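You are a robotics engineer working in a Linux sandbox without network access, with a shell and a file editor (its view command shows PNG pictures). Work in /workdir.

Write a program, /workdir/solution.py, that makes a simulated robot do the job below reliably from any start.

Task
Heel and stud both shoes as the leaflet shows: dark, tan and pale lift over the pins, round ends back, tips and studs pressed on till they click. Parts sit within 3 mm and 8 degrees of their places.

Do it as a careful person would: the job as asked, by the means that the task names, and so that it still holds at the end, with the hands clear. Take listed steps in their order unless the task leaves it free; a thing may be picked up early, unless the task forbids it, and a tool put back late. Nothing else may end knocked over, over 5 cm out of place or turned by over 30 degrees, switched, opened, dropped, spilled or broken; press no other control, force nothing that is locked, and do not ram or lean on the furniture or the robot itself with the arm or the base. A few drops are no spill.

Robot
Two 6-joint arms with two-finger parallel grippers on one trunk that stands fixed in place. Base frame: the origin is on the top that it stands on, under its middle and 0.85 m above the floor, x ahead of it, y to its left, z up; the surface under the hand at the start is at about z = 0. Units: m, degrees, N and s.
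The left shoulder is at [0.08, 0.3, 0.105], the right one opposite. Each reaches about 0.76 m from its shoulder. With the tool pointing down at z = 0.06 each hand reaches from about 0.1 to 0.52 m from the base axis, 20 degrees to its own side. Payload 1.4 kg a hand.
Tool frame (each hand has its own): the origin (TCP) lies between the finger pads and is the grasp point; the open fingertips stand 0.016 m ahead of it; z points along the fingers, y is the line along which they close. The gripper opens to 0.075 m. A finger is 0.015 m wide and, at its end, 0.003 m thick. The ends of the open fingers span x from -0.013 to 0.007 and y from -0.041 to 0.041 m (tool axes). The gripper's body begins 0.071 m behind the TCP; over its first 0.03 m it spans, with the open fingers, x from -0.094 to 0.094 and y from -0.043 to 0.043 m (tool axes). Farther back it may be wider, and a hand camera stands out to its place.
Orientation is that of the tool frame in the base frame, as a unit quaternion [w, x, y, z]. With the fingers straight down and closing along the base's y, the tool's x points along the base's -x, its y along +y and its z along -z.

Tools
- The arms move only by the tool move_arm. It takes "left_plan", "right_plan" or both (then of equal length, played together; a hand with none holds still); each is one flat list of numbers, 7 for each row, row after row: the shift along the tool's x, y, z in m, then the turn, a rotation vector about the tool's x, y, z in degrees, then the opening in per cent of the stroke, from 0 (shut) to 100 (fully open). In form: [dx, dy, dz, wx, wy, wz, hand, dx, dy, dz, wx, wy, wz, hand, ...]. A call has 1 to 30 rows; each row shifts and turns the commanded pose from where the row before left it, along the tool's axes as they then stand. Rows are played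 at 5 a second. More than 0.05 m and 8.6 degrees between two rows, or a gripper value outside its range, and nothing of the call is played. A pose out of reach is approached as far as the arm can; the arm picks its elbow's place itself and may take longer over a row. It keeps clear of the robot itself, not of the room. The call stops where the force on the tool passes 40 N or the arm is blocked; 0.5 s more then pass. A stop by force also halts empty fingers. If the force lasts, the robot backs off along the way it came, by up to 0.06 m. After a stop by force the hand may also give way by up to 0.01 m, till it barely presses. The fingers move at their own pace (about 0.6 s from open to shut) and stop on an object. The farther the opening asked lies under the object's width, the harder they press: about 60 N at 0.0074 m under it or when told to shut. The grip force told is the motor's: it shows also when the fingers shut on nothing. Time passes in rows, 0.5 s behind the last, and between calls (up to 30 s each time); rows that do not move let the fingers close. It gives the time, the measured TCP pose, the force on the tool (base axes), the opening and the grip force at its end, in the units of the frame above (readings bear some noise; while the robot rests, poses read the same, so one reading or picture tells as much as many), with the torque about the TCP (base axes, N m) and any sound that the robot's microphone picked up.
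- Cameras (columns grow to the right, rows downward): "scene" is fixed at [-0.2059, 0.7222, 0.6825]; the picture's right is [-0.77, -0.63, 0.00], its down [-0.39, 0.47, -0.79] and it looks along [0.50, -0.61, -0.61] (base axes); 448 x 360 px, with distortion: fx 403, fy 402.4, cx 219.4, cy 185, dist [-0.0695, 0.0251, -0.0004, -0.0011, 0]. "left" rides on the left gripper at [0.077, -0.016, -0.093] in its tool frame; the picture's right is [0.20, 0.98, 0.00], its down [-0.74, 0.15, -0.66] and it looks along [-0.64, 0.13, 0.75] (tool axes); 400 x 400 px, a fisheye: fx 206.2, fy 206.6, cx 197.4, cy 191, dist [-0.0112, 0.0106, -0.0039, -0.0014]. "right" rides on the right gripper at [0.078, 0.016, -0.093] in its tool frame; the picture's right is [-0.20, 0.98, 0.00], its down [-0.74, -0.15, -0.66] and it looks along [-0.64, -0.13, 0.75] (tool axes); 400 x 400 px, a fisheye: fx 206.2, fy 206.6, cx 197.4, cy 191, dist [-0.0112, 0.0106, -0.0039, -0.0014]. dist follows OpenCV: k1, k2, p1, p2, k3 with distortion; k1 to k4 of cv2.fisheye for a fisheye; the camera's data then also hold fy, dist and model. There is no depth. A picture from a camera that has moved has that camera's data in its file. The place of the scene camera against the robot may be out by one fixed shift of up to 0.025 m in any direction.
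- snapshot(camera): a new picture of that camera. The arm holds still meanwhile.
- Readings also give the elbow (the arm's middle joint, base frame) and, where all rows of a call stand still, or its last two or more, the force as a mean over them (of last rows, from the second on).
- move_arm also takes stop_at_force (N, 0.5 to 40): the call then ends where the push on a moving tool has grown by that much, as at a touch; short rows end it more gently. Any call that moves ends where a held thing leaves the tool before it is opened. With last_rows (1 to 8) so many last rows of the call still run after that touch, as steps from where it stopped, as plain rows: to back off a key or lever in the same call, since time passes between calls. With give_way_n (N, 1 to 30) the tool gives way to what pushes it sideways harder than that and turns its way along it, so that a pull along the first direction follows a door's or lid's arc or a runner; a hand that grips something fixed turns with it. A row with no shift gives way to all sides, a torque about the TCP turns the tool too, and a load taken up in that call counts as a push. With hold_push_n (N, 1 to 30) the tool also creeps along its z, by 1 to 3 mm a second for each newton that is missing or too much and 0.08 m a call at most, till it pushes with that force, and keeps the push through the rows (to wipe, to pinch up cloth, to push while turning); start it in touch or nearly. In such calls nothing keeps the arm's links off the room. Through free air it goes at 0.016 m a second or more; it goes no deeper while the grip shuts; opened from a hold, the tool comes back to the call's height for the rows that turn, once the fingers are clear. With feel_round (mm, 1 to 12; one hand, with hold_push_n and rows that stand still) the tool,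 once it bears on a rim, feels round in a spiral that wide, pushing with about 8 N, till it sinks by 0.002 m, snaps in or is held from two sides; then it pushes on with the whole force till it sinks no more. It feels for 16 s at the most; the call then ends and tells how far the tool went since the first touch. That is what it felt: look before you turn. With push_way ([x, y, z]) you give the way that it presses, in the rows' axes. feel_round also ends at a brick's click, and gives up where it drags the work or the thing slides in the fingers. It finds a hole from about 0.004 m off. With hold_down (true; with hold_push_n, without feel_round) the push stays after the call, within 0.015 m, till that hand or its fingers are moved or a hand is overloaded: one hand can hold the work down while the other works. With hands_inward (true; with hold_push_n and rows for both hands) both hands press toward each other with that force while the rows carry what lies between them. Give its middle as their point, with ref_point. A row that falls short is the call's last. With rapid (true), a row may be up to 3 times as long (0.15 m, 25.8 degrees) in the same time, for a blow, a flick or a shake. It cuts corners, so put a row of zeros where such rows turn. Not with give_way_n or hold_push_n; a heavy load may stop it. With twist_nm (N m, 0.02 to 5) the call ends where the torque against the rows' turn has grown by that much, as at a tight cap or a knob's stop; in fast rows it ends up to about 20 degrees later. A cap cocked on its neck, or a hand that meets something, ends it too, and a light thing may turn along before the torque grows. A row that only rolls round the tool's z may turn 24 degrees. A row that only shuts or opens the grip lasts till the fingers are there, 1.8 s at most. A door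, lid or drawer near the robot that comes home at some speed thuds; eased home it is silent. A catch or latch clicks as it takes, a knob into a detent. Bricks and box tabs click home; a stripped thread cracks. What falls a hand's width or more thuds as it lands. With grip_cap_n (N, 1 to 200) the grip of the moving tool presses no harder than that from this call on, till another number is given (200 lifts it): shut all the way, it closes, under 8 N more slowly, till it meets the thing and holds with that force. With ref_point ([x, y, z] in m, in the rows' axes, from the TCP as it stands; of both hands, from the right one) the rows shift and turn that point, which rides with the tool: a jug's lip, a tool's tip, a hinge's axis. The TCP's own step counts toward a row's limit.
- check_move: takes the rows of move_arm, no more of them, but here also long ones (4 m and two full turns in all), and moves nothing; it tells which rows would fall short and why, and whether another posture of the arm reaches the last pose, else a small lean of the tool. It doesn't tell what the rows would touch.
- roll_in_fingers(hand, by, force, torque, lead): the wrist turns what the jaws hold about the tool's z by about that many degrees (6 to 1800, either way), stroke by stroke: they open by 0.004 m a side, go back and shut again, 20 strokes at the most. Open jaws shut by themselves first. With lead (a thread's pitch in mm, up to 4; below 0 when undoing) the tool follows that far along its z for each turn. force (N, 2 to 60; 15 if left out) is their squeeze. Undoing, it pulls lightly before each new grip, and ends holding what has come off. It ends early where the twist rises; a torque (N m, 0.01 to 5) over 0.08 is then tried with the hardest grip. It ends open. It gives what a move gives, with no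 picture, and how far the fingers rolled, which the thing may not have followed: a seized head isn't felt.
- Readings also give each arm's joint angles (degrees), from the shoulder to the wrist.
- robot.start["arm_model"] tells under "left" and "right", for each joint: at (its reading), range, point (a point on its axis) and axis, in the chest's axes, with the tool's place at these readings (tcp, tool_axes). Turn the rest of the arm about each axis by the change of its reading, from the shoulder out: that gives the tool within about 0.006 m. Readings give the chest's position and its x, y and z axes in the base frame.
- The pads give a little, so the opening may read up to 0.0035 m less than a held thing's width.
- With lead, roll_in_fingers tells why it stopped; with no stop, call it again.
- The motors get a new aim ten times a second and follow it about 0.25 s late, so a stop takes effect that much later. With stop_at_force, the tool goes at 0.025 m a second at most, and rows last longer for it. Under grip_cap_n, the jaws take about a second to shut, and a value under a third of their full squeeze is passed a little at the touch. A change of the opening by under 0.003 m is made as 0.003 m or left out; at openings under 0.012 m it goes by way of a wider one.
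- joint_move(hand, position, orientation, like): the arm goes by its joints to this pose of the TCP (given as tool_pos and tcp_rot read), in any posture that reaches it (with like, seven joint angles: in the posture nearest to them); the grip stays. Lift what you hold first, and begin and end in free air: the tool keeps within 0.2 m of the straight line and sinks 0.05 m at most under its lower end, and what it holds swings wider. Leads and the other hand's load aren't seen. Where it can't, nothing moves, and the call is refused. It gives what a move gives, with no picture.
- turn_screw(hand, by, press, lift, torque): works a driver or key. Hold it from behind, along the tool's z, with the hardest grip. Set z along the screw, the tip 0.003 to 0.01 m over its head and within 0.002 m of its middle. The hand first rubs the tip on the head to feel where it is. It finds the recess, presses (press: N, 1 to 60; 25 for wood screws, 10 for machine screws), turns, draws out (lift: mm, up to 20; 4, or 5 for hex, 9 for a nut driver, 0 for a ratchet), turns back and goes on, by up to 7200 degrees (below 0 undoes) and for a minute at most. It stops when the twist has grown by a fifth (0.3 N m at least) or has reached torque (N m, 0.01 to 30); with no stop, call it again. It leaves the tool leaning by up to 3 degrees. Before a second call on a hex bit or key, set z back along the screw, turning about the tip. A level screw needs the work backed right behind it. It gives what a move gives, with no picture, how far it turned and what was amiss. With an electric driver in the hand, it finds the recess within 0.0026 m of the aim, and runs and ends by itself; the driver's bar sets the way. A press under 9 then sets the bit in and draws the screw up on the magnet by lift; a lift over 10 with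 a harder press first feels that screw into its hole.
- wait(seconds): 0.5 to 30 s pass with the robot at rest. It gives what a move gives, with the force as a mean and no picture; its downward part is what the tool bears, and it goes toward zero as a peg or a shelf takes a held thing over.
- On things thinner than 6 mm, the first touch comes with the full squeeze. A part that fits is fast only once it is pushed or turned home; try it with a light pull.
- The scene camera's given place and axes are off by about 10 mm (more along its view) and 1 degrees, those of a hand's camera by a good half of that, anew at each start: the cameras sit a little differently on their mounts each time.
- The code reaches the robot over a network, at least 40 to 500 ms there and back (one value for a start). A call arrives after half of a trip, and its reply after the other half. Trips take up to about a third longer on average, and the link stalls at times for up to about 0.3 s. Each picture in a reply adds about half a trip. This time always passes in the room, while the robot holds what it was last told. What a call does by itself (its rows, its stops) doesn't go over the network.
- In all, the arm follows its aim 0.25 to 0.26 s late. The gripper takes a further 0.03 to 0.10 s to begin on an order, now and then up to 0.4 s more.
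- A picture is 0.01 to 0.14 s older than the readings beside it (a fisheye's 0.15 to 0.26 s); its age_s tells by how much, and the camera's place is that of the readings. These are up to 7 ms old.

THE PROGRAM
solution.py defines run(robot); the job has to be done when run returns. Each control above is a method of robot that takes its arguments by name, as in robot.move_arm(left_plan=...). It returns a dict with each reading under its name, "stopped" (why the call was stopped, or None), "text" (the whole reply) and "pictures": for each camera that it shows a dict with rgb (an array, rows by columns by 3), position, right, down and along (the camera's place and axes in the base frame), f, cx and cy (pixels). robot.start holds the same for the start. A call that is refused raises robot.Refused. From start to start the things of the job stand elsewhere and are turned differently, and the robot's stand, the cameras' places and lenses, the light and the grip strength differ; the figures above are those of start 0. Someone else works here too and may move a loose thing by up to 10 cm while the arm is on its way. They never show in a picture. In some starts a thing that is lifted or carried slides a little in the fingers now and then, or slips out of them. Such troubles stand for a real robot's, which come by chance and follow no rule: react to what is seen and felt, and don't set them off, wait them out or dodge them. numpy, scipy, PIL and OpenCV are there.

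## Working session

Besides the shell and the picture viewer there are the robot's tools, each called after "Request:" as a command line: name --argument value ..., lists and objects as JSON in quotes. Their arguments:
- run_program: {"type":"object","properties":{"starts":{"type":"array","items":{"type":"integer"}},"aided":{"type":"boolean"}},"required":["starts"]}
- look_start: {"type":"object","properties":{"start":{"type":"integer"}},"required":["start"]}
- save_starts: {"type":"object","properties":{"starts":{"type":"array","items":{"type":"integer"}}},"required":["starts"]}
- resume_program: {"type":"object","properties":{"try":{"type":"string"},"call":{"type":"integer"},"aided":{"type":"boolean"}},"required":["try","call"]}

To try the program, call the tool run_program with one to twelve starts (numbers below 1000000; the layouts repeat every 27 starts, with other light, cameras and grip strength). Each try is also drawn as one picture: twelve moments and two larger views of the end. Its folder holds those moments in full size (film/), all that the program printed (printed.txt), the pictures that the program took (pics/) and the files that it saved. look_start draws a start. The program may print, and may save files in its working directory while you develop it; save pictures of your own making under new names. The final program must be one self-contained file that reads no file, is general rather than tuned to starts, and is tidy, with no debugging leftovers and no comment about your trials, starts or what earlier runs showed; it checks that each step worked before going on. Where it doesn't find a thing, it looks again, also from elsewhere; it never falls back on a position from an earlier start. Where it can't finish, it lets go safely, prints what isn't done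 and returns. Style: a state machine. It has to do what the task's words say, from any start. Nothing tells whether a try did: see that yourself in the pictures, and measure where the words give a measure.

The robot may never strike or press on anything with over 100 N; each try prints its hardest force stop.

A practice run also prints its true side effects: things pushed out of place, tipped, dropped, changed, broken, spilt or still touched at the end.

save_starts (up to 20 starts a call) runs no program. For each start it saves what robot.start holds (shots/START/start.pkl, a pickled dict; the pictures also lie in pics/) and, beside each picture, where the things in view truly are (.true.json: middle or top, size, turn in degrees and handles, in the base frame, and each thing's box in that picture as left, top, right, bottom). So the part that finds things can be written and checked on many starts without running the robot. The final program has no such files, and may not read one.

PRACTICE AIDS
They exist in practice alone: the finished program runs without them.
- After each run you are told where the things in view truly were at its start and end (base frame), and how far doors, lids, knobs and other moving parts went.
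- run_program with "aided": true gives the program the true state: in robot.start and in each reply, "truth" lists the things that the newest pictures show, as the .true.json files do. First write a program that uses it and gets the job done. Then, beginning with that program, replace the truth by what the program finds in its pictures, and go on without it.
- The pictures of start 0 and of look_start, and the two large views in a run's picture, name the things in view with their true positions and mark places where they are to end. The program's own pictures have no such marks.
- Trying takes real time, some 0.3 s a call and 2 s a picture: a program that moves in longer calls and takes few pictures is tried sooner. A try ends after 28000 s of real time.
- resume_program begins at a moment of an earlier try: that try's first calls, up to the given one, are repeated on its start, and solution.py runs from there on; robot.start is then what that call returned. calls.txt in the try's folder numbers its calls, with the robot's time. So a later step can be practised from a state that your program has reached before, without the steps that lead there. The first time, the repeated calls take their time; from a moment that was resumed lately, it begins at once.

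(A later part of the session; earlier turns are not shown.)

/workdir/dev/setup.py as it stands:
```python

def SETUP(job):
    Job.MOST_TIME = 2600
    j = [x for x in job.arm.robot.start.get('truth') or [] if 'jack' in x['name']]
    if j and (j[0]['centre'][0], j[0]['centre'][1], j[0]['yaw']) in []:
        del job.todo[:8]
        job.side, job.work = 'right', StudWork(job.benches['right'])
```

```bash
cd /workdir && ls && wc -l src/* && cat build.sh mode.sh
```

```text
__pycache__
build.sh
calls.py
dev
last.sh
lg.sh
mk.sh
mode.sh
pics
runs
seq.py
sheet.py
shots
solution.py
src
start0
summ.py
tmp
up.py
   102 src/a_geometry.py
   100 src/b_chain.py
   144 src/c_view.py
   160 src/d_shapes.py
   105 src/e_align.py
   111 src/f_belief.py
   208 src/g_find.py
   199 src/h_arm.py
   269 src/i_bench.py
   562 src/j_work.py
   430 src/k_job.py
  2390 total
#!/bin/bash
# ./build.sh            -> clean solution.py ; ./build.sh dev/hook.py [more] -> practice build
cd /workdir; cat src/*.py "$@" > solution.py; python3 -m py_compile solution.py
#!/bin/bash
# mode.sh MOST_TIME layout...  : practice build; the named layouts skip to the studs
python3 - "$@" <<'P'
import sys,json
keys=[]
for n in sys.argv[2:]:
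    t=json.load(open(f'/workdir/shots/{int(n)%27}/pics/000_scene.true.json'))['things']
    j=[x for x in t if 'jack' in x['name']][0]; keys.append((j['centre'][0],j['centre'][1],j['yaw']))
open('/workdir/dev/setup.py','w').write(f'''
def SETUP(job):
    Job.MOST_TIME = {sys.argv[1]}
    j = [x for x in job.arm.robot.start.get('truth') or [] if 'jack' in x['name']]
    if j and (j[0]['centre'][0], j[0]['centre'][1], j[0]['yaw']) in {keys}:
        del job.todo[:8]
        job.side, job.work = 'right', StudWork(job.benches['right'])
''')
P
/workdir/build.sh dev/hook.py dev/setup.py
```

```bash
cd /workdir && cat src/a_geometry.py src/b_chain.py src/c_view.py
```

```text
"""Heel and stud two shoes with a two-armed robot.

The left hand stacks the lifts and tips on the pins, the right hand sets the studs.  Each arm
calibrates itself on the shoes and keeps doing so with every picture.  The job is the state
machine in the class Job.  Lengths are in mm, angles in degrees, forces in N.
"""
import heapq
from contextlib import suppress
from itertools import islice, product

import cv2
import numpy as np
from scipy.spatial import cKDTree
from scipy.spatial.transform import Rotation

# ---------------------------------------------------------------------------- geometry

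X, Y, UP = np.eye(3)
RAD = np.pi / 180


def length(v):
    return np.linalg.norm(v, axis=-1)


def unit(v):
    return np.asarray(v, float) / (length(v)[..., None] + 1e-12)


def rot(vector):
    return cv2.Rodrigues(np.asarray(vector, float) * RAD)[0]


def rotvec(R):
    return Rotation.from_matrix(R).as_rotvec() / RAD


def pose(R=np.eye(3), p=(0, 0, 0)):
    T = np.eye(4)
    T[:3, :3], T[:3, 3] = R, p
    return T


def inv(T):
    return pose(T[:3, :3].T, -T[:3, :3].T @ T[:3, 3])


def apply(T, points):
    return np.asarray(points, float) @ T[:3, :3].T + T[:3, 3]


def moved(T, d):
    """T shifted by d[:3] and turned about its own origin by d[3:], both in the outer axes."""
    return pose(rot(d[3:]) @ T[:3, :3], T[:3, 3] + d[:3])


def difference(A, B):
    """The d for which moved(B, d) is A."""
    return np.r_[A[:3, 3] - B[:3, 3], rotvec(A[:3, :3] @ B[:3, :3].T)]


def shifted(T, d):
    return pose(T[:3, :3], T[:3, 3] + d)


def compass(heading):
    a = np.asarray(heading, float) * RAD
    return np.stack([np.cos(a), np.sin(a), 0 * a], -1)


def bearing(v):
    return np.arctan2(v[1], v[0]) / RAD


def angle(a, b):
    return np.arccos(np.clip(unit(a) @ unit(b), -1, 1)) / RAD


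def wrapped(degrees):
    return (degrees + 180) % 360 - 180


def nearest_rotation(M):
    u, _, v = np.linalg.svd(M)
    return u @ v


def tool_pose(p, heading, lean, at=(0, 0, 0)):
    """Fingers down and leaning forward toward the heading, camera behind; tool point `at` is on p."""
    R = rot(UP * heading) @ rot(Y * (180 - lean))
    return pose(R, np.asarray(p, float) - R @ np.asarray(at, float))


def box_distance(points, low, high):
    excess = np.maximum(np.asarray(low, float) - points, points - np.asarray(high, float))
    return length(np.maximum(excess, 0)) + np.minimum(excess.max(-1), 0)


def column_distance(points, centre, radius, top):
    excess = np.stack([length(points[..., :2] - np.asarray(centre)[:2]) - radius, points[..., 2] - top], -1)
    return length(np.maximum(excess, 0)) + np.minimum(excess.max(-1), 0)


# ---------------------------------------------------------------------------- the robot's build

class Chain:
    """Kinematics of one arm."""
    UPPER, FORE, BEND, WRIST, SHOULDER = 264.0, 252.2, 13.76, 74.4, 20.0
    HAND = np.array([44.0, 0, 165.6])
    LOW = np.array([-148, -88, 2, -88, 2, -118.0])
    HIGH = np.array([173, 118, 175, 88, 178, 118.0])
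    MASSES = np.array([1.05, 0.45, 0.4, 0.8])
    CARRIES = np.array([[0, 0, 0, 0], [1, 1, 1, 1], [0, 1, 1, 1], [0, 0, 1, 1], [0, 0, 0, 1], [0, 0, 0, 1]])

    def __init__(self, side):
        s = self.sign = 1.0 if side == 'left' else -1.0
        self.base = np.array([60, 300 * s, 105.0])
        axes = [[0.2026 * s, -0.7384, -0.6432], [0.9792, 0.1527 * s, 0.1332 * s], [0, -0.6569, 0.754]]
        self.camera = pose(nearest_rotation(axes), [77.42, -15.82 * s, -93.8])

    def links(self, q):
        """The tool's pose, and a point on each joint's axis with that axis."""
        s = self.sign
        plane = rot(-s * q[0] * UP)
        shoulder = self.base + self.SHOULDER * plane[:, 0]
        elbow = shoulder + self.UPPER * plane @ rot(q[1] * Y)[:, 2]
        wrist = elbow + self.FORE * plane @ rot((q[1] + q[2] - self.BEND) * Y)[:, 2]
        pitched = plane @ rot((q[1] + q[2] + q[3]) * Y)
        knuckle = wrist + self.WRIST * pitched[:, 2]
        R = pitched @ rot(-s * (q[4] - 90) * X) @ rot(-s * q[5] * UP)
        points = np.array([self.base, shoulder, elbow, wrist, knuckle, knuckle])
        axes = np.array([-s * UP, plane[:, 1], plane[:, 1], plane[:, 1], -s * pitched[:, 0], -s * R[:, 2]])
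        return pose(R, knuckle + R @ self.HAND), points, axes

    def fk(self, q):
        return self.links(q)[0]

    def ik(self, T, stretch=False):
        """Joint angles for a tool pose.  Where the arm is too short: None, or those of the stretched arm."""
        s, R = self.sign, T[:3, :3]
        w = T[:3, 3] - R @ self.HAND - self.base
        local = rot(-bearing(w) * UP) @ R
        pitch = np.arctan2(local[0, 2], local[2, 2]) % (2 * np.pi)
        side = -np.arcsin(np.clip(local[1, 2], -1, 1))
        roll = np.arctan2(local[1, 0], local[1, 1])
        r = np.hypot(w[0], w[1]) - self.SHOULDER - self.WRIST * np.sin(pitch)
        z = w[2] - self.WRIST * np.cos(pitch)
        cosine = (r * r + z * z - self.UPPER ** 2 - self.FORE ** 2) / (2 * self.UPPER * self.FORE)
        if abs(cosine) > 1 and not stretch:
            return None
        cosine = np.clip(cosine, -1, 1)
        bend = np.arccos(cosine)
        lift = np.arctan2(r, z) - np.arctan2(self.FORE * np.sin(bend), self.UPPER + self.FORE * cosine)
        lift, bend, pitch, side, roll = np.array([lift, bend, pitch, side, roll]) / RAD
        bend += self.BEND
        return np.array([-s * bearing(w), lift, bend, pitch - lift - bend, 90 - s * side, -s * roll])

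    def margin(self, q):
        return -np.inf if q is None else np.minimum(q - self.LOW, self.HIGH - q).min()

    def torques(self, q, at, force):
        """Joint torques (N m) of a force on the tool point `at`."""
        T, points, axes = self.links(q)
        return np.cross(axes, apply(T, at) - points) @ force / 1000

    def weight(self, q):
        """Joint torques (N m) of the arm's own weight."""
        T, points, axes = self.links(q)
        centres = np.vstack([points[2:5], apply(T, [-44, 0, -110])])
        rise = np.cross(axes[:, None], centres[None] - points[:, None])[..., 2]
        return -0.00981 * (rise * self.CARRIES) @ self.MASSES


class Hand:
    """The gripper's form in the tool frame."""
    STROKE, TIP = 75.0, 15.7
    CORNERS = np.array([[7, 0, TIP], [-3.3, 0, TIP]])
    EDGE = np.array([[-38.3, 0, -29.3], [-29.6, 0, -17.3], [-21.5, 0, -5.3], [-12.3, 0, 6.7], [-3.3, 0, 15.7],
                     [7, 1.1, 15.7], [7, 3.3, 6.7], [7, 4.9, -3.3], [7, 6.7, -13.3], [7, 10.7, -23.3],
                     [7, 14.8, -33.3], [7, 19, -43.3]])
    ROOT = np.array([[7, 27, -60], [7, 0, -60], [-35, 27, -60], [-35, 13, -32], [-15, 6, -8], [-70, 0, -52],
                     [-70, 27, -60]])
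    BODY = np.array([[x, y, z] for x in (8, -46, -98) for y in (-43, 0, 43) for z in (-62, -100)], float)

    @classmethod
    def fingers(cls, opening):
        finger = np.vstack([cls.EDGE, cls.ROOT]) + Y * opening / 2
        return np.array([finger, finger * [1, -1, 1]])

    @classmethod
    def balls(cls, opening, sign):
        """Centres and radii of balls that outline the hand with its camera and the room it wants."""
        centres = np.vstack([*cls.fingers(opening), cls.BODY, [[45, -8 * sign, -105], [85, -18 * sign, -103]]])
        return centres, np.clip(4.5 - 0.12 * centres[:, 2], 2.5, 10) + np.r_[np.zeros(len(centres) - 2), 10, 16]

    @classmethod
    def pinch(cls, lean, depth):
        """The tool point that takes a part's middle when the lower finger corner is `depth` under it."""
        x = np.interp(lean, [-30, 0, 20, 35, 45], [-2, 1, 1.5, 4.4, 5])
        corner = ((cls.CORNERS[:, 0] - x) * np.sin(lean * RAD)).max()
        return np.array([x, 0, cls.TIP - (depth - corner) / np.cos(lean * RAD)])


# ---------------------------------------------------------------------------- pictures

def redness(colour):
    return (colour[..., 0] - colour[..., 1]) / (colour[..., 0] + colour[..., 1] + 10)


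def tint(colour):
    """Brightness plus colourfulness: low only for what is black."""
    return colour.mean(-1) + np.ptp(colour, axis=-1)


def disc(diameter):
    return cv2.getStructuringElement(cv2.MORPH_ELLIPSE, (diameter, diameter))


def morph(image, how, diameter):
    if image.dtype == bool:
        return cv2.morphologyEx(image.view(np.uint8), how, disc(diameter)) > 0
    return cv2.morphologyEx(image, how, disc(diameter))


def depth_in(mask):
    return cv2.distanceTransform(mask.view(np.uint8), cv2.DIST_L2, cv2.DIST_MASK_PRECISE)


def peaks(image, least, apart):
    """Indices of the local maxima of an image, highest first."""
    found = np.argwhere((image >= morph(image, cv2.MORPH_DILATE, 5)) & (image > least))
    kept = np.zeros((0, 2), int)
    for peak in found[np.argsort(-image[tuple(found.T)])]:
        if (length(kept - peak) > apart).all():
            kept = np.vstack([kept, peak])
    return kept


def level_grid(x, y, z):
    return np.stack(np.meshgrid(x, y, [z], indexing='ij'), -1)[:, :, 0].astype(float)


class View:
    """One picture of a hand camera.  `read` is the camera's pose as told, `pose` as estimated."""
    LAST_ROW = 250

    def __init__(self, picture):
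        self.focal = np.array([picture['f'], picture['fy']])
        self.centre = np.array([picture['cx'], picture['cy']])
        self.lens = np.asarray(picture['dist'], float)
        axes = np.array([picture['right'], picture['down'], picture['along']]).T
        self.read = self.pose = pose(nearest_rotation(axes), np.asarray(picture['position']) * 1000)
        self.colour = cv2.GaussianBlur(np.asarray(picture['rgb'], np.float32), (0, 0), 0.6)
        self.grey = self.colour.mean(2)
        rows, columns = np.indices(self.grey.shape)
        self.open = ((np.hypot(columns - self.centre[0], rows - self.centre[1]) < self.focal[0] * 1.03)
                     & (rows > 3) & (rows < self.LAST_ROW) & (columns > 3) & (columns < columns.max() - 3))
        self.light = np.percentile(self.grey[self.open], 75)
        self.free = self.open.copy()

    def bend(self, a):
        s, k = a * a, self.lens
        return a * (1 + s * (k[0] + s * (k[1] + s * (k[2] + s * k[3]))))

    def project(self, points):
        """Pixels of points given in the camera's frame."""
        r = np.hypot(points[..., 0], points[..., 1]) + 1e-9
        a = np.arctan2(r, points[..., 2])
        bent = self.bend(np.minimum(a, 1.45)) + np.maximum(a - 1.45, 0)
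        return points[..., :2] * (bent / r)[..., None] * self.focal + self.centre

    def pixels(self, points):
        return self.project(apply(inv(self.pose), points))

    def rays(self, px):
        """Directions in the camera's frame."""
        m = (px - self.centre) / self.focal
        a = bent = length(m) + 1e-9
        for _ in range(5):
            a = a + bent - self.bend(a)
        return np.concatenate([m * (np.sin(a) / bent)[..., None], np.cos(a)[..., None]], -1)

    def sample(self, px, image=None, how=cv2.INTER_CUBIC):
        image = self.colour if image is None else image
        flat = np.asarray(px, np.float32).reshape(-1, 2)
        if not len(flat):
            return np.zeros(px.shape[:-1] + image.shape[2:], image.dtype)
        grid = np.resize(flat, (len(flat) // 1024 + 1, 1024, 2))
        values = cv2.remap(image, grid, None, how).reshape(grid.size // 2, -1)
        return values[:len(flat)].reshape(px.shape[:-1] + image.shape[2:])

    def within(self, px):
        return self.sample(px, self.free.view(np.uint8), cv2.INTER_NEAREST) > 0

    def at(self, points):
        """Colours at points of the room, and whether the picture shows them."""
        px = self.pixels(points)
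        return self.sample(px), self.within(px)

    def cover(self, points, margin):
        """Mask of what a convex body with these points (camera frame) hides."""
        mask = np.zeros(self.grey.shape, np.uint8)
        hull = cv2.convexHull(self.project(points).round().astype(np.int32))
        cv2.fillConvexPoly(mask, hull, 1)
        cv2.polylines(mask, [hull], True, 1, 2 * margin + 1)
        return mask > 0

    def edges(self, px, normals, reach, contrast):
        """Offset along its normal of the best edge near each pixel, and that edge's strength."""
        t = np.arange(-reach - 3, reach + 3.1, 0.5)
        along = normals[:, ::-1] * [-1, 1]
        spread = np.array([-0.8, 0, 0.8])[:, None] * along[:, None, None]
        profile = self.sample(px[:, None, None] + t[:, None, None] * normals[:, None, None] + spread).mean(2)
        step = contrast(profile[:, 3:-7], profile[:, 7:-3], profile[:, :-10], profile[:, 10:]) / self.light
        t, middle = t[6:-6], step[:, 1:-1]
        peak = (middle >= step[:, :-2]) & (middle > step[:, 2:]) & (middle > 0.04)
        score = peak * np.sqrt(np.maximum(middle, 0)) * np.exp(-0.5 * (t / (0.8 * reach)) ** 2)
        i, k = np.arange(len(px)), score.argmax(1)
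        a, b, c = step[i, k], step[i, k + 1], step[i, k + 2]
        found = score[i, k] > 0
        return t[k] + found * 0.25 * (a - c) / np.minimum(a - 2 * b + c, -1e-6), found * b

    def spot(self, rim, reach):
        """Offset of a dark spot from the place of its expected rim, or None."""
        middle = rim.mean(0)
        half = np.abs(rim - middle).max(0) + 2.5
        at = middle
        for grow in (reach, reach / 2, 0, 0):
            size = np.ceil(half + grow).astype(int)
            grid = np.mgrid[-size[0]:size[0] + 1, -size[1]:size[1] + 1].reshape(2, -1).T
            radius = length(grid / (half + grow))
            window = grid[radius <= 1] + at
            seen = self.within(window)
            if seen.mean() < (0.6 if grow else 0.97):
                return None
            grey = self.sample(window[seen], self.grey)
            ground = np.median(grey[radius[radius <= 1][seen] > 0.7])
            dark = np.maximum(1 - grey / ground, 0)
            if dark.max() < 0.17:
                return None
            weight = np.maximum(dark - 0.35 * dark.max(), 0)
            at = weight @ window[seen] / weight.sum()
        if length(at - middle) > reach + 1 or weight[radius[radius <= 1][seen] > 0.8].sum() > 0.12 * weight.sum():
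            return None
        return at - middle
```

```bash
cd /workdir && cat src/d_shapes.py src/e_align.py src/f_belief.py
```

```text
# ---------------------------------------------------------------------------- shapes
# A shape gives the edge points (with their tangents and a direction toward their outer side) and the
# rims of the holes that an eye at a given place sees, and says how its edges stand out in a picture.

CIRCLE = compass(np.arange(0, 360, 30))


def along_line(nodes, spacing):
    """Evenly spread points of a polyline, with their tangents."""
    run = np.r_[0, np.cumsum(length(np.diff(nodes, axis=0)))]
    count = int(run[-1] / spacing)
    places = (np.arange(count) + 0.5) * run[-1] / count
    before, points, after = (np.stack([np.interp(places + d, run, c) for c in nodes.T], -1) for d in (-0.5, 0, 0.5))
    return points, unit(after - before)


def brighter_outside(inner, outer, far_inner, far_outer):
    return (outer - inner).mean(-1)


class Fingers:
    HOLE_NOISE = HOLE_REACH = 0
    contrast = staticmethod(brighter_outside)

    def __init__(self, opening):
        points, tangents = along_line(Hand.EDGE + Y * opening / 2, 2.5)
        self.back = np.tile(points[:, 0] < -3, 2)
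        self.points, self.tangents = (np.vstack([a, a * [1, -1, 1]]) for a in (points, tangents))
        self.outward = np.vstack([points - [-5, opening / 2 + 3, -15], (points - [-5, opening / 2 + 3, -15]) * [1, -1, 1]])

    def edges(self, eye):
        seen = ~self.back | ((self.points[:, 1] - eye[1]) * np.sign(self.points[:, 1]) > 8)
        return self.points[seen], self.tangents[seen], self.outward[seen]

    def holes(self, eye):
        return []


class Prism:
    """A part with upright sides.  Its origin is at half height, between its holes if it has any."""
    HOLE_NOISE, HOLE_REACH, BEVEL = 0.25, 5, 0.33

    def __init__(self, name, outline, height, spacing, bores=()):
        self.name, self.height = name, height
        rim, self.tangents = along_line(np.vstack([outline, outline[:1]]), spacing)
        self.normals = np.cross(self.tangents, UP)
        self.rim = rim - self.BEVEL * self.normals
        self.low, self.high = outline.min(0), outline.max(0)
        self.middle = (self.low + self.high) / 2
        self.radius = length(outline - self.middle).max()
        self.corners = np.vstack([outline + UP * height / 2, outline - UP * height / 2])
        self.bores = [np.array([x, 0, height / 2]) + 2.75 * CIRCLE for x in bores]

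    def edges(self, eye):
        facing = ((eye - self.rim) * self.normals).sum(1) > 0
        points, tangents = [], []
        for side in (1, -1):
            seen = facing != (side * eye[2] > self.height / 2)
            points.append(self.rim[seen] + side * UP * (self.height / 2 - self.BEVEL))
            tangents.append(self.tangents[seen])
        if abs(unit(eye)[2]) < 0.85:
            for ends in (np.argmin, np.argmax):
                sideways = (self.corners @ unit(np.cross(UP, eye))) / length(self.corners - eye)
                points.append(self.corners[ends(sideways)] * [1, 1, 0] + np.outer([-0.2, 0.2], UP * self.height))
                tangents.append([UP, UP])
        points = np.vstack(points)
        return points, np.vstack(tangents), points - self.middle

    def holes(self, eye):
        return self.bores if unit(eye)[2] > 0.3 else []

    def contrast(self, inner, outer, far_inner, far_outer):
        if self in (TAN, PALE):
            step = outer - inner
            return np.abs(step.mean(-1)) + 1.5 * length(step - step.mean(-1, keepdims=True))
        return 0.75 * (tint(outer) - tint(inner)) * np.clip(4 - 5 * tint(far_inner) / (tint(far_outer) + 1), 0, 1)


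def heel_shape(name, radius, height, bores=(-11.5, 11.5)):
    """Round at the back, flat toward +x."""
    arc = compass(np.linspace(90, 270, 25)) * radius
    return Prism(name, np.vstack([arc, [[28, -radius, 0], [28, radius, 0]]]) - 0.2 * X, height, 4.0, bores)


HEELS = DARK, TAN, PALE, TIP = (heel_shape('dark lift', 28.85, 10), heel_shape('tan lift', 27, 10),
                                heel_shape('pale lift', 25, 10), heel_shape('tip', 23, 8.5, ()))
STUD = Prism('stud', 9 * compass(np.arange(0, 360, 7.5)), 9, 2.3)
STEM_END = np.array([0, 0, -11.5])


class Jack:
    """The two shoes on their jack, toes toward +x, origin on the table, with what is already fitted."""
    HOLE_NOISE, HOLE_REACH = 0.15, 0
    SPAN, SOLE, SEAT, PINS, PIN_TOP = 99.85, 135.15, 105.0, -87.0, 140.0
    BASE = np.array([[-91, -136, -20], [91, 136, 12]])
    HOLES = np.array([[x, side * y, 135.15] for side in (1, -1) for x, y in ((67, 18), (25, 21))])
    SEAM = np.array([
        [-117.6, 0, 97.5], [-116, 6.5, 97.5], [-113.1, 12.3, 97.5], [-109.4, 17.4, 97.3], [-104.7, 21.5, 97.3],
        [-99.6, 25, 97.4], [-93.7, 27.1, 97.5], [-87.4, 28.6, 97.5], [-80, 28.9, 97.5], [-72, 29, 97.5],
        [-64, 28.2, 97.5], [-55, 27.4, 97.4], [-48.1, 27.3, 101.2], [-40.1, 27, 106.2], [-24, 29.4, 115.6],
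        [-16, 31.4, 120.2], [-4.4, 34.7, 127.4], [8, 37.7, 127.4], [15.9, 39.2, 127.3], [31.9, 41.4, 127.4],
        [48.3, 41.5, 127.4], [56.4, 40.9, 127.4], [73, 38.5, 127.4], [89.9, 33.3, 127.3], [98.7, 29.6, 127.4],
        [108, 23.3, 127.0], [116.3, 15, 127.0], [120.6, 8.5, 127.1], [122.5, 0, 127.3]])

    def __init__(self):
        points, tangents = along_line(self.SEAM, 5.0)
        halves = [(points * [1, side, 1] + Y * shoe * self.SPAN, tangents * [side, 1, side])
                  for shoe in (1, -1) for side in (1, -1)]
        self.points, self.tangents = (np.vstack(a) for a in zip(*halves))
        self.normals = unit(np.cross(UP, self.tangents))
        self.fitted = []

    def places(self):
        """Shape and pose of each part, in the leaflet's order."""
        order = []
        for level, shape in enumerate(HEELS):
            z = self.SEAT + 10 * level + 5
            order += [(shape, pose(p=[self.PINS, shoe * self.SPAN, z])) for shoe in (1, -1)]
        for shoe in (1, -1):
            order += [(STUD, pose(p=hole + Y * shoe * self.SPAN + 5 * UP)) for hole in self.HOLES]
        return order

    def distance(self, points, fitted=True):
        """Rough distance of points from the jack, negative inside it."""
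        x, z = points[..., 0], points[..., 2]
        y = np.abs(np.abs(points[..., 1]) - self.SPAN)
        along, width, height = self.SEAM.T
        beside = np.hypot(x - np.clip(x, -88, 85), y) - np.interp(np.clip(x, -88, 85), along, width) - 1
        excess = np.stack([beside, z - np.interp(x, along, height) - 8, 45 - z], -1)
        distance = length(np.maximum(excess, 0)) + np.minimum(excess.max(-1), 0)
        folded = np.stack([x, y, z], -1)
        solids = [box_distance(points, *self.BASE), column_distance(folded, [-70, 0], 16, 60),
                  box_distance(folded, [self.PINS - 14, -2.5, 90], [self.PINS + 14, 2.5, self.PIN_TOP])]
        for shape, T in self.fitted if fitted else ():
            solids.append(column_distance(points, T[:3, 3], shape.high[1], T[2, 3] + shape.height / 2))
        return np.minimum(distance, np.min(solids, 0))

    def hides(self, points, eye, skip):
        """Whether the jack stands between the eye and each point, farther than `skip` from the point."""
        ways = eye - points
        steps = np.linspace(0, 1, 14)[:, None, None] * (length(ways)[:, None] - skip) + skip
        return (self.distance(points + unit(ways) * steps, False) < 0).any(0)

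    def edges(self, eye):
        seen = (unit(eye - self.points) * self.normals).sum(1) > 0.22
        seen[seen] = ~self.hides(self.points[seen], eye, 30)
        return self.points[seen], self.tangents[seen], np.tile(UP, (seen.sum(), 1))

    def holes(self, eye):
        centres = [hole + Y * shoe * self.SPAN for shoe in (1, -1) for hole in self.HOLES]
        return [c + 3.1 * CIRCLE for c in centres if unit(eye - c)[2] > 0.1 and length(eye - c) < 330
                and all(length(c - T[:3, 3]) > 10 for _, T in self.fitted)]

    @staticmethod
    def contrast(inner, outer, far_inner, far_outer):
        red = np.clip((redness(far_inner) - 0.24) / 0.08, 0, 1)
        tan = np.clip((0.36 - redness(far_outer)) / 0.08, 0, 1) * (redness(far_outer) > 0.05)
        return (outer[..., 1] - inner[..., 1]) * red * tan


# ---------------------------------------------------------------------------- fitting a shape to a picture

def marks(view, shape, Z):
    """Edge points of a shape at pose Z (camera frame), with their pixels and outward picture normals."""
    points, tangents, outward = shape.edges(inv(Z)[:3, 3])
    points = apply(Z, points)
    px = view.project(points)
    along = unit(view.project(points + 0.1 * tangents @ Z[:3, :3].T) - px)
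    normals = along[:, ::-1] * [1, -1]
    normals *= np.sign(((view.project(points + 0.1 * unit(outward) @ Z[:3, :3].T) - px) * normals).sum(1))[:, None]
    seen = view.within(px)
    return points[seen], px[seen], normals[seen]


def pixel_motion(view, points, origin):
    """How the pixels of points move with each of the six motions of their body (n, 2, 6)."""
    px = view.project(points)
    shift = np.stack([(view.project(points + 0.05 * axis) - px) / 0.05 for axis in np.eye(3)], -1)
    return np.concatenate([shift, np.cross((points - origin)[:, None], shift) * RAD], -1)


def edge_score(view, shape, px, normals, width):
    """Mean strength of the edges at these pixels, for any number of leading axes."""
    inner, outer = (view.sample(px + side * width * normals, how=cv2.INTER_LINEAR) for side in (-1, 1))
    return np.clip(shape.contrast(inner, outer, inner, outer) / view.light, 0, 0.25).mean(-1)


class Sighting:
    """A shape fitted to a picture, from a guess Z of its pose in the camera's frame with a covariance.

    Z is then the fitted pose, `information` and `pull` are what the picture alone says about it,
    and `share` is the part of the expected marks that were found.
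    """
    EDGE_NOISE = 0.45
    NUISANCE = np.array([0.3, 0.15, 0.15])

    def __init__(self, view, shape, Z, covariance):
        self.view, self.shape, self.Z = view, shape, Z
        self.share = self.count = self.holes = self.surprise = 0
        points, px, normals = marks(view, shape, Z)
        d, reach = self.shift(points, px, normals, covariance) if len(points) >= 6 else (np.zeros(6), 4)
        prior = np.zeros((9, 9))
        prior[:6, :6], prior[6:, 6:] = np.linalg.inv(covariance), np.diag(self.NUISANCE ** -2.0)
        state = np.r_[d, 0, 0, 0]
        for reach in [*np.geomspace(reach, 2, 2 + int(reach / 2)), 2]:
            self.Z = moved(Z, state[:6])
            J, offsets, noise, expected = self.match(np.round(2 * reach) / 2)
            if len(J) < 5:
                return
            step = np.r_[np.zeros(6), state[6:]]
            tolerance = 1.5 * (noise + 0.3 * (reach - 2)) + shape.HOLE_REACH * (J[:, 6] == 0)
            for _ in range(4):
                weights = 1 / noise ** 2 / (1 + ((offsets - J @ step) / tolerance) ** 2)
                H, g = J.T @ (J * weights[:, None]), J.T @ (weights * offsets)
                step = np.linalg.solve(H + prior, g - prior[:, :6] @ state[:6])
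            state = np.r_[state[:6] + step[:6], step[6:]]
        blend = H[:6, 6:] @ np.linalg.inv(H[6:, 6:] + prior[6:, 6:])
        self.information = H[:6, :6] - blend @ H[6:, :6]
        self.pull = g[:6] - blend @ g[6:] - self.information @ step[:6]
        self.Z = moved(Z, state[:6])
        self.covariance = np.linalg.inv(self.information + prior[:6, :6])
        self.surprise = np.sqrt(state[:6] @ prior[:6, :6] @ state[:6])
        close = np.abs(offsets - J @ step) < 1.7 * noise
        self.count, self.share = close.sum(), close.sum() / expected
        self.holes = close[len(J) - 2 * self.holes:].reshape(-1, 2).all(1).sum()

    def shift(self, points, px, normals, covariance):
        """First motion, from the picture shift that suits the edges best, and the reach left to search."""
        motion = pixel_motion(self.view, points, self.Z[:3, 3])
        common = motion.mean(0)
        spread = common @ covariance @ common.T + np.eye(2)
        span = min(3 * np.sqrt(np.linalg.eigvalsh(spread)[-1]), 60)
        pace = max(1.0, span / 12)
        ticks = np.arange(-int(span / pace), int(span / pace) + 1) * pace
        shifts = np.stack(np.meshgrid(ticks, ticks), -1).reshape(-1, 2)
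        few = slice(None, None, len(px) // 60 + 1)
        score = edge_score(self.view, self.shape, px[few] + shifts[:, None], normals[few], max(1.5, pace))
        score *= 1 - 0.02 * ((shifts @ np.linalg.inv(spread)) * shifts).sum(1)
        gain = covariance @ common.T @ np.linalg.inv(spread)
        across = np.einsum('ni,nij->nj', normals, motion)
        left = ((across @ (covariance - gain @ common @ covariance)) * across).sum(1)
        return gain @ shifts[score.argmax()], np.clip(2 * np.sqrt(left.mean()) + pace, 3, 10)

    def match(self, reach):
        """Rows of the linear fit for the marks found within reach, and how many were expected."""
        view, Z = self.view, self.Z
        points, px, normals = marks(view, self.shape, Z)
        offsets, strength = view.edges(px, normals, reach, self.shape.contrast)
        spots = [(rim, view.spot(view.project(rim), reach + self.shape.HOLE_REACH))
                 for rim in apply(Z, np.reshape(self.shape.holes(inv(Z)[:3, 3]), (-1, len(CIRCLE), 3)))]
        spots = [(rim, offset) for rim, offset in spots if offset is not None]
        found, expected, self.holes = strength > 0, len(points) + 2 * len(spots), len(spots)
        if spots and reach > 2:  # a lift's lower edge is easily taken for the upper one beside it
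            found &= apply(inv(Z), points)[:, 2] > 0
        crowding = np.clip(2.5 / np.median(length(np.diff(px, axis=0))), 1, 4) if len(px) > 1 else 1
        noise = self.EDGE_NOISE * np.sqrt(crowding * (1 + (0.08 / strength[found]) ** 2))
        points, normals, offsets, swell = points[found], normals[found], offsets[found], np.ones(found.sum())
        for rim, offset in spots:
            blur = 0.2 + self.shape.HOLE_NOISE * view.focal[0] / length(rim[0])
            points, normals = np.vstack([points, rim.mean(0), rim.mean(0)]), np.vstack([normals, np.eye(2)])
            offsets, noise, swell = np.r_[offsets, offset], np.r_[noise, blur, blur], np.r_[swell, 0, 0]
        J = np.einsum('ni,nij->nj', normals, pixel_motion(view, points, Z[:3, 3]))
        return np.c_[J, swell, normals], offsets, noise, expected


# ---------------------------------------------------------------------------- calibration

class Belief:
    """Kalman filter for one arm: how it differs from its readings, and where the jack and one part are."""
    OFFSET, SAG, SLACK, PLAY, DRIFT, STAND, MOUNT, JACK, PART = (slice(6 * i, 6 * i + 6) for i in range(9))
    MEAN = np.r_[np.zeros(6), 0, 0.04, 0.18, 0.15, 0.09, 0, 0, 0, 0, 0.16, 0.3, 0,
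                 -0.165, -0.025, 0, -0.02, -0.07, -0.055, np.zeros(10), -0.8, np.zeros(19)]
    WANDER = np.array([0.07, 0.07, 0.07, 0.15, 0.15, 0.12])
    SPREAD = np.r_[0.6, 0.7, 0.7, 3, 1, 3, 0.001, 0.08, 0.1, 0.2, 0.2, 0.001, 0.001, 0.02, 0.02, 0.15, 0.15, 0.001,
                   0.05, 0.03, 0.03, 0.04, 0.05, 0.05, WANDER, 12, 6, 6, 0.3, 0.6, 0.01, 4, 4, 6, 0.5, 0.5, 0.5,
                   np.ones(12)]

    def __init__(self, chain):
        self.chain = chain
        self.x, self.P = self.MEAN.copy(), np.diag(self.SPREAD ** 2)
        self.anchors = {self.JACK.start: pose(), self.PART.start: pose()}

    def factors(self, q, way):
        """What each joint's offset, sag, slack, play and drift are multiplied by in this posture."""
        weight = self.chain.weight(q)
        return np.array([np.ones(6), weight, np.tanh(weight / 0.15), way, np.ones(6)])

    def bias(self, q, way):
        return (self.factors(q, way) * self.x[:30].reshape(5, 6)).sum(0)

    def stand(self):
        return moved(pose(), self.x[self.STAND])

    def mount(self):
        return self.chain.camera @ moved(pose(), self.x[self.MOUNT])

    def tool(self, q, way):
        return self.stand() @ self.chain.fk(q + self.bias(q, way))

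    def joints(self, T, way=np.zeros(6)):
        """The readings at which the tool truly is at T, or None."""
        true = self.chain.ik(inv(self.stand()) @ T)
        return None if true is None else true - self.bias(true - self.x[self.OFFSET], way)

    def thing(self, slot):
        return moved(self.anchors[slot.start], self.x[slot])

    def place(self, slot, T, spread):
        """Start afresh with the jack or a part at T."""
        self.anchors[slot.start], self.x[slot] = T, 0
        self.P[slot], self.P[:, slot] = 0, 0
        self.loosen(slot, spread)

    def loosen(self, slot, spread):
        self.P[slot, slot] += np.diag(np.square(spread))

    def doubt(self):
        """Trust what has been learnt about the joints less."""
        self.P[:30, :30] += np.diag((0.3 * self.SPREAD[:30]) ** 2)

    def wander(self, travel):
        """Let the part of the joints' error that the model lacks fade with their travel."""
        keep = np.exp(-(length(travel) / 40 + np.abs(travel) / 10))
        self.x[self.DRIFT] *= keep
        self.P[self.DRIFT] *= keep[:, None]
        self.P[:, self.DRIFT] *= keep
        self.loosen(self.DRIFT, self.WANDER * np.sqrt(1 - keep ** 2))

    def predict(self, slot, q, way):
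        """Pose in the camera's frame of the thing in a slot (None: of the tool), and its Jacobian."""
        stand, mount = self.stand(), self.mount()
        tool, points, axes = self.chain.links(q + self.bias(q, way))
        tool, points, axes = stand @ tool, apply(stand, points), axes @ stand[:3, :3].T
        camera = tool @ mount
        thing = tool if slot is None else self.thing(slot)

        def swing(axes, points):
            return np.vstack([np.cross(axes, thing[:3, 3] - points).T * RAD, axes.T])

        def free_motion(T):
            return np.hstack([np.vstack([T[:3, :3], np.zeros((3, 3))]), swing(T[:3, :3].T, T[:3, 3])])

        H = np.zeros((6, len(self.x)))
        H[:, self.MOUNT] = -free_motion(camera)
        if slot is not None:
            H[:, :30] = -np.tile(swing(axes, points), 5) * self.factors(q, way).ravel()
            H[:, self.STAND] = -free_motion(stand)
            H[:, slot] = np.eye(6)
        return inv(camera) @ thing, np.kron(np.eye(2), camera[:3, :3].T) @ H

    def expect(self, slot, q, way):
        Z, H = self.predict(slot, q, way)
        return Z, H @ self.P @ H.T + np.diag([0.1, 0.1, 0.1, 0.05, 0.05, 0.05]) ** 2

    def learn(self, slot, q, way, seen, information, pull=0):
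        """Take in that the thing in a slot was seen at a pose in the camera's frame."""
        start = self.x.copy()
        for _ in range(3):
            Z, H = self.predict(slot, q, way)
            gain = self.P @ H.T @ np.linalg.inv(np.eye(6) + information @ H @ self.P @ H.T)
            gap = difference(Z, seen) + H @ (start - self.x)
            self.x = start + gain @ (pull - information @ gap)
        self.P = self.P - gain @ information @ H @ self.P
        self.P = (self.P + self.P.T) / 2
        if slot is not None:
            self.anchors[slot.start], self.x[slot] = self.thing(slot), 0

    def rest(self, heights, spreads, oddness):
        """Take in that the part lies at the likeliest of these heights."""
        k = self.PART.start + 2
        gaps, variances = heights - self.thing(self.PART)[2, 3], self.P[k, k] + np.square(spreads)
        best = np.argmin(gaps ** 2 / variances + np.log(variances) + oddness)
        gain = self.P[k] / variances[best]
        self.x, self.P = self.x + gain * gaps[best], self.P - np.outer(gain, self.P[k])
```

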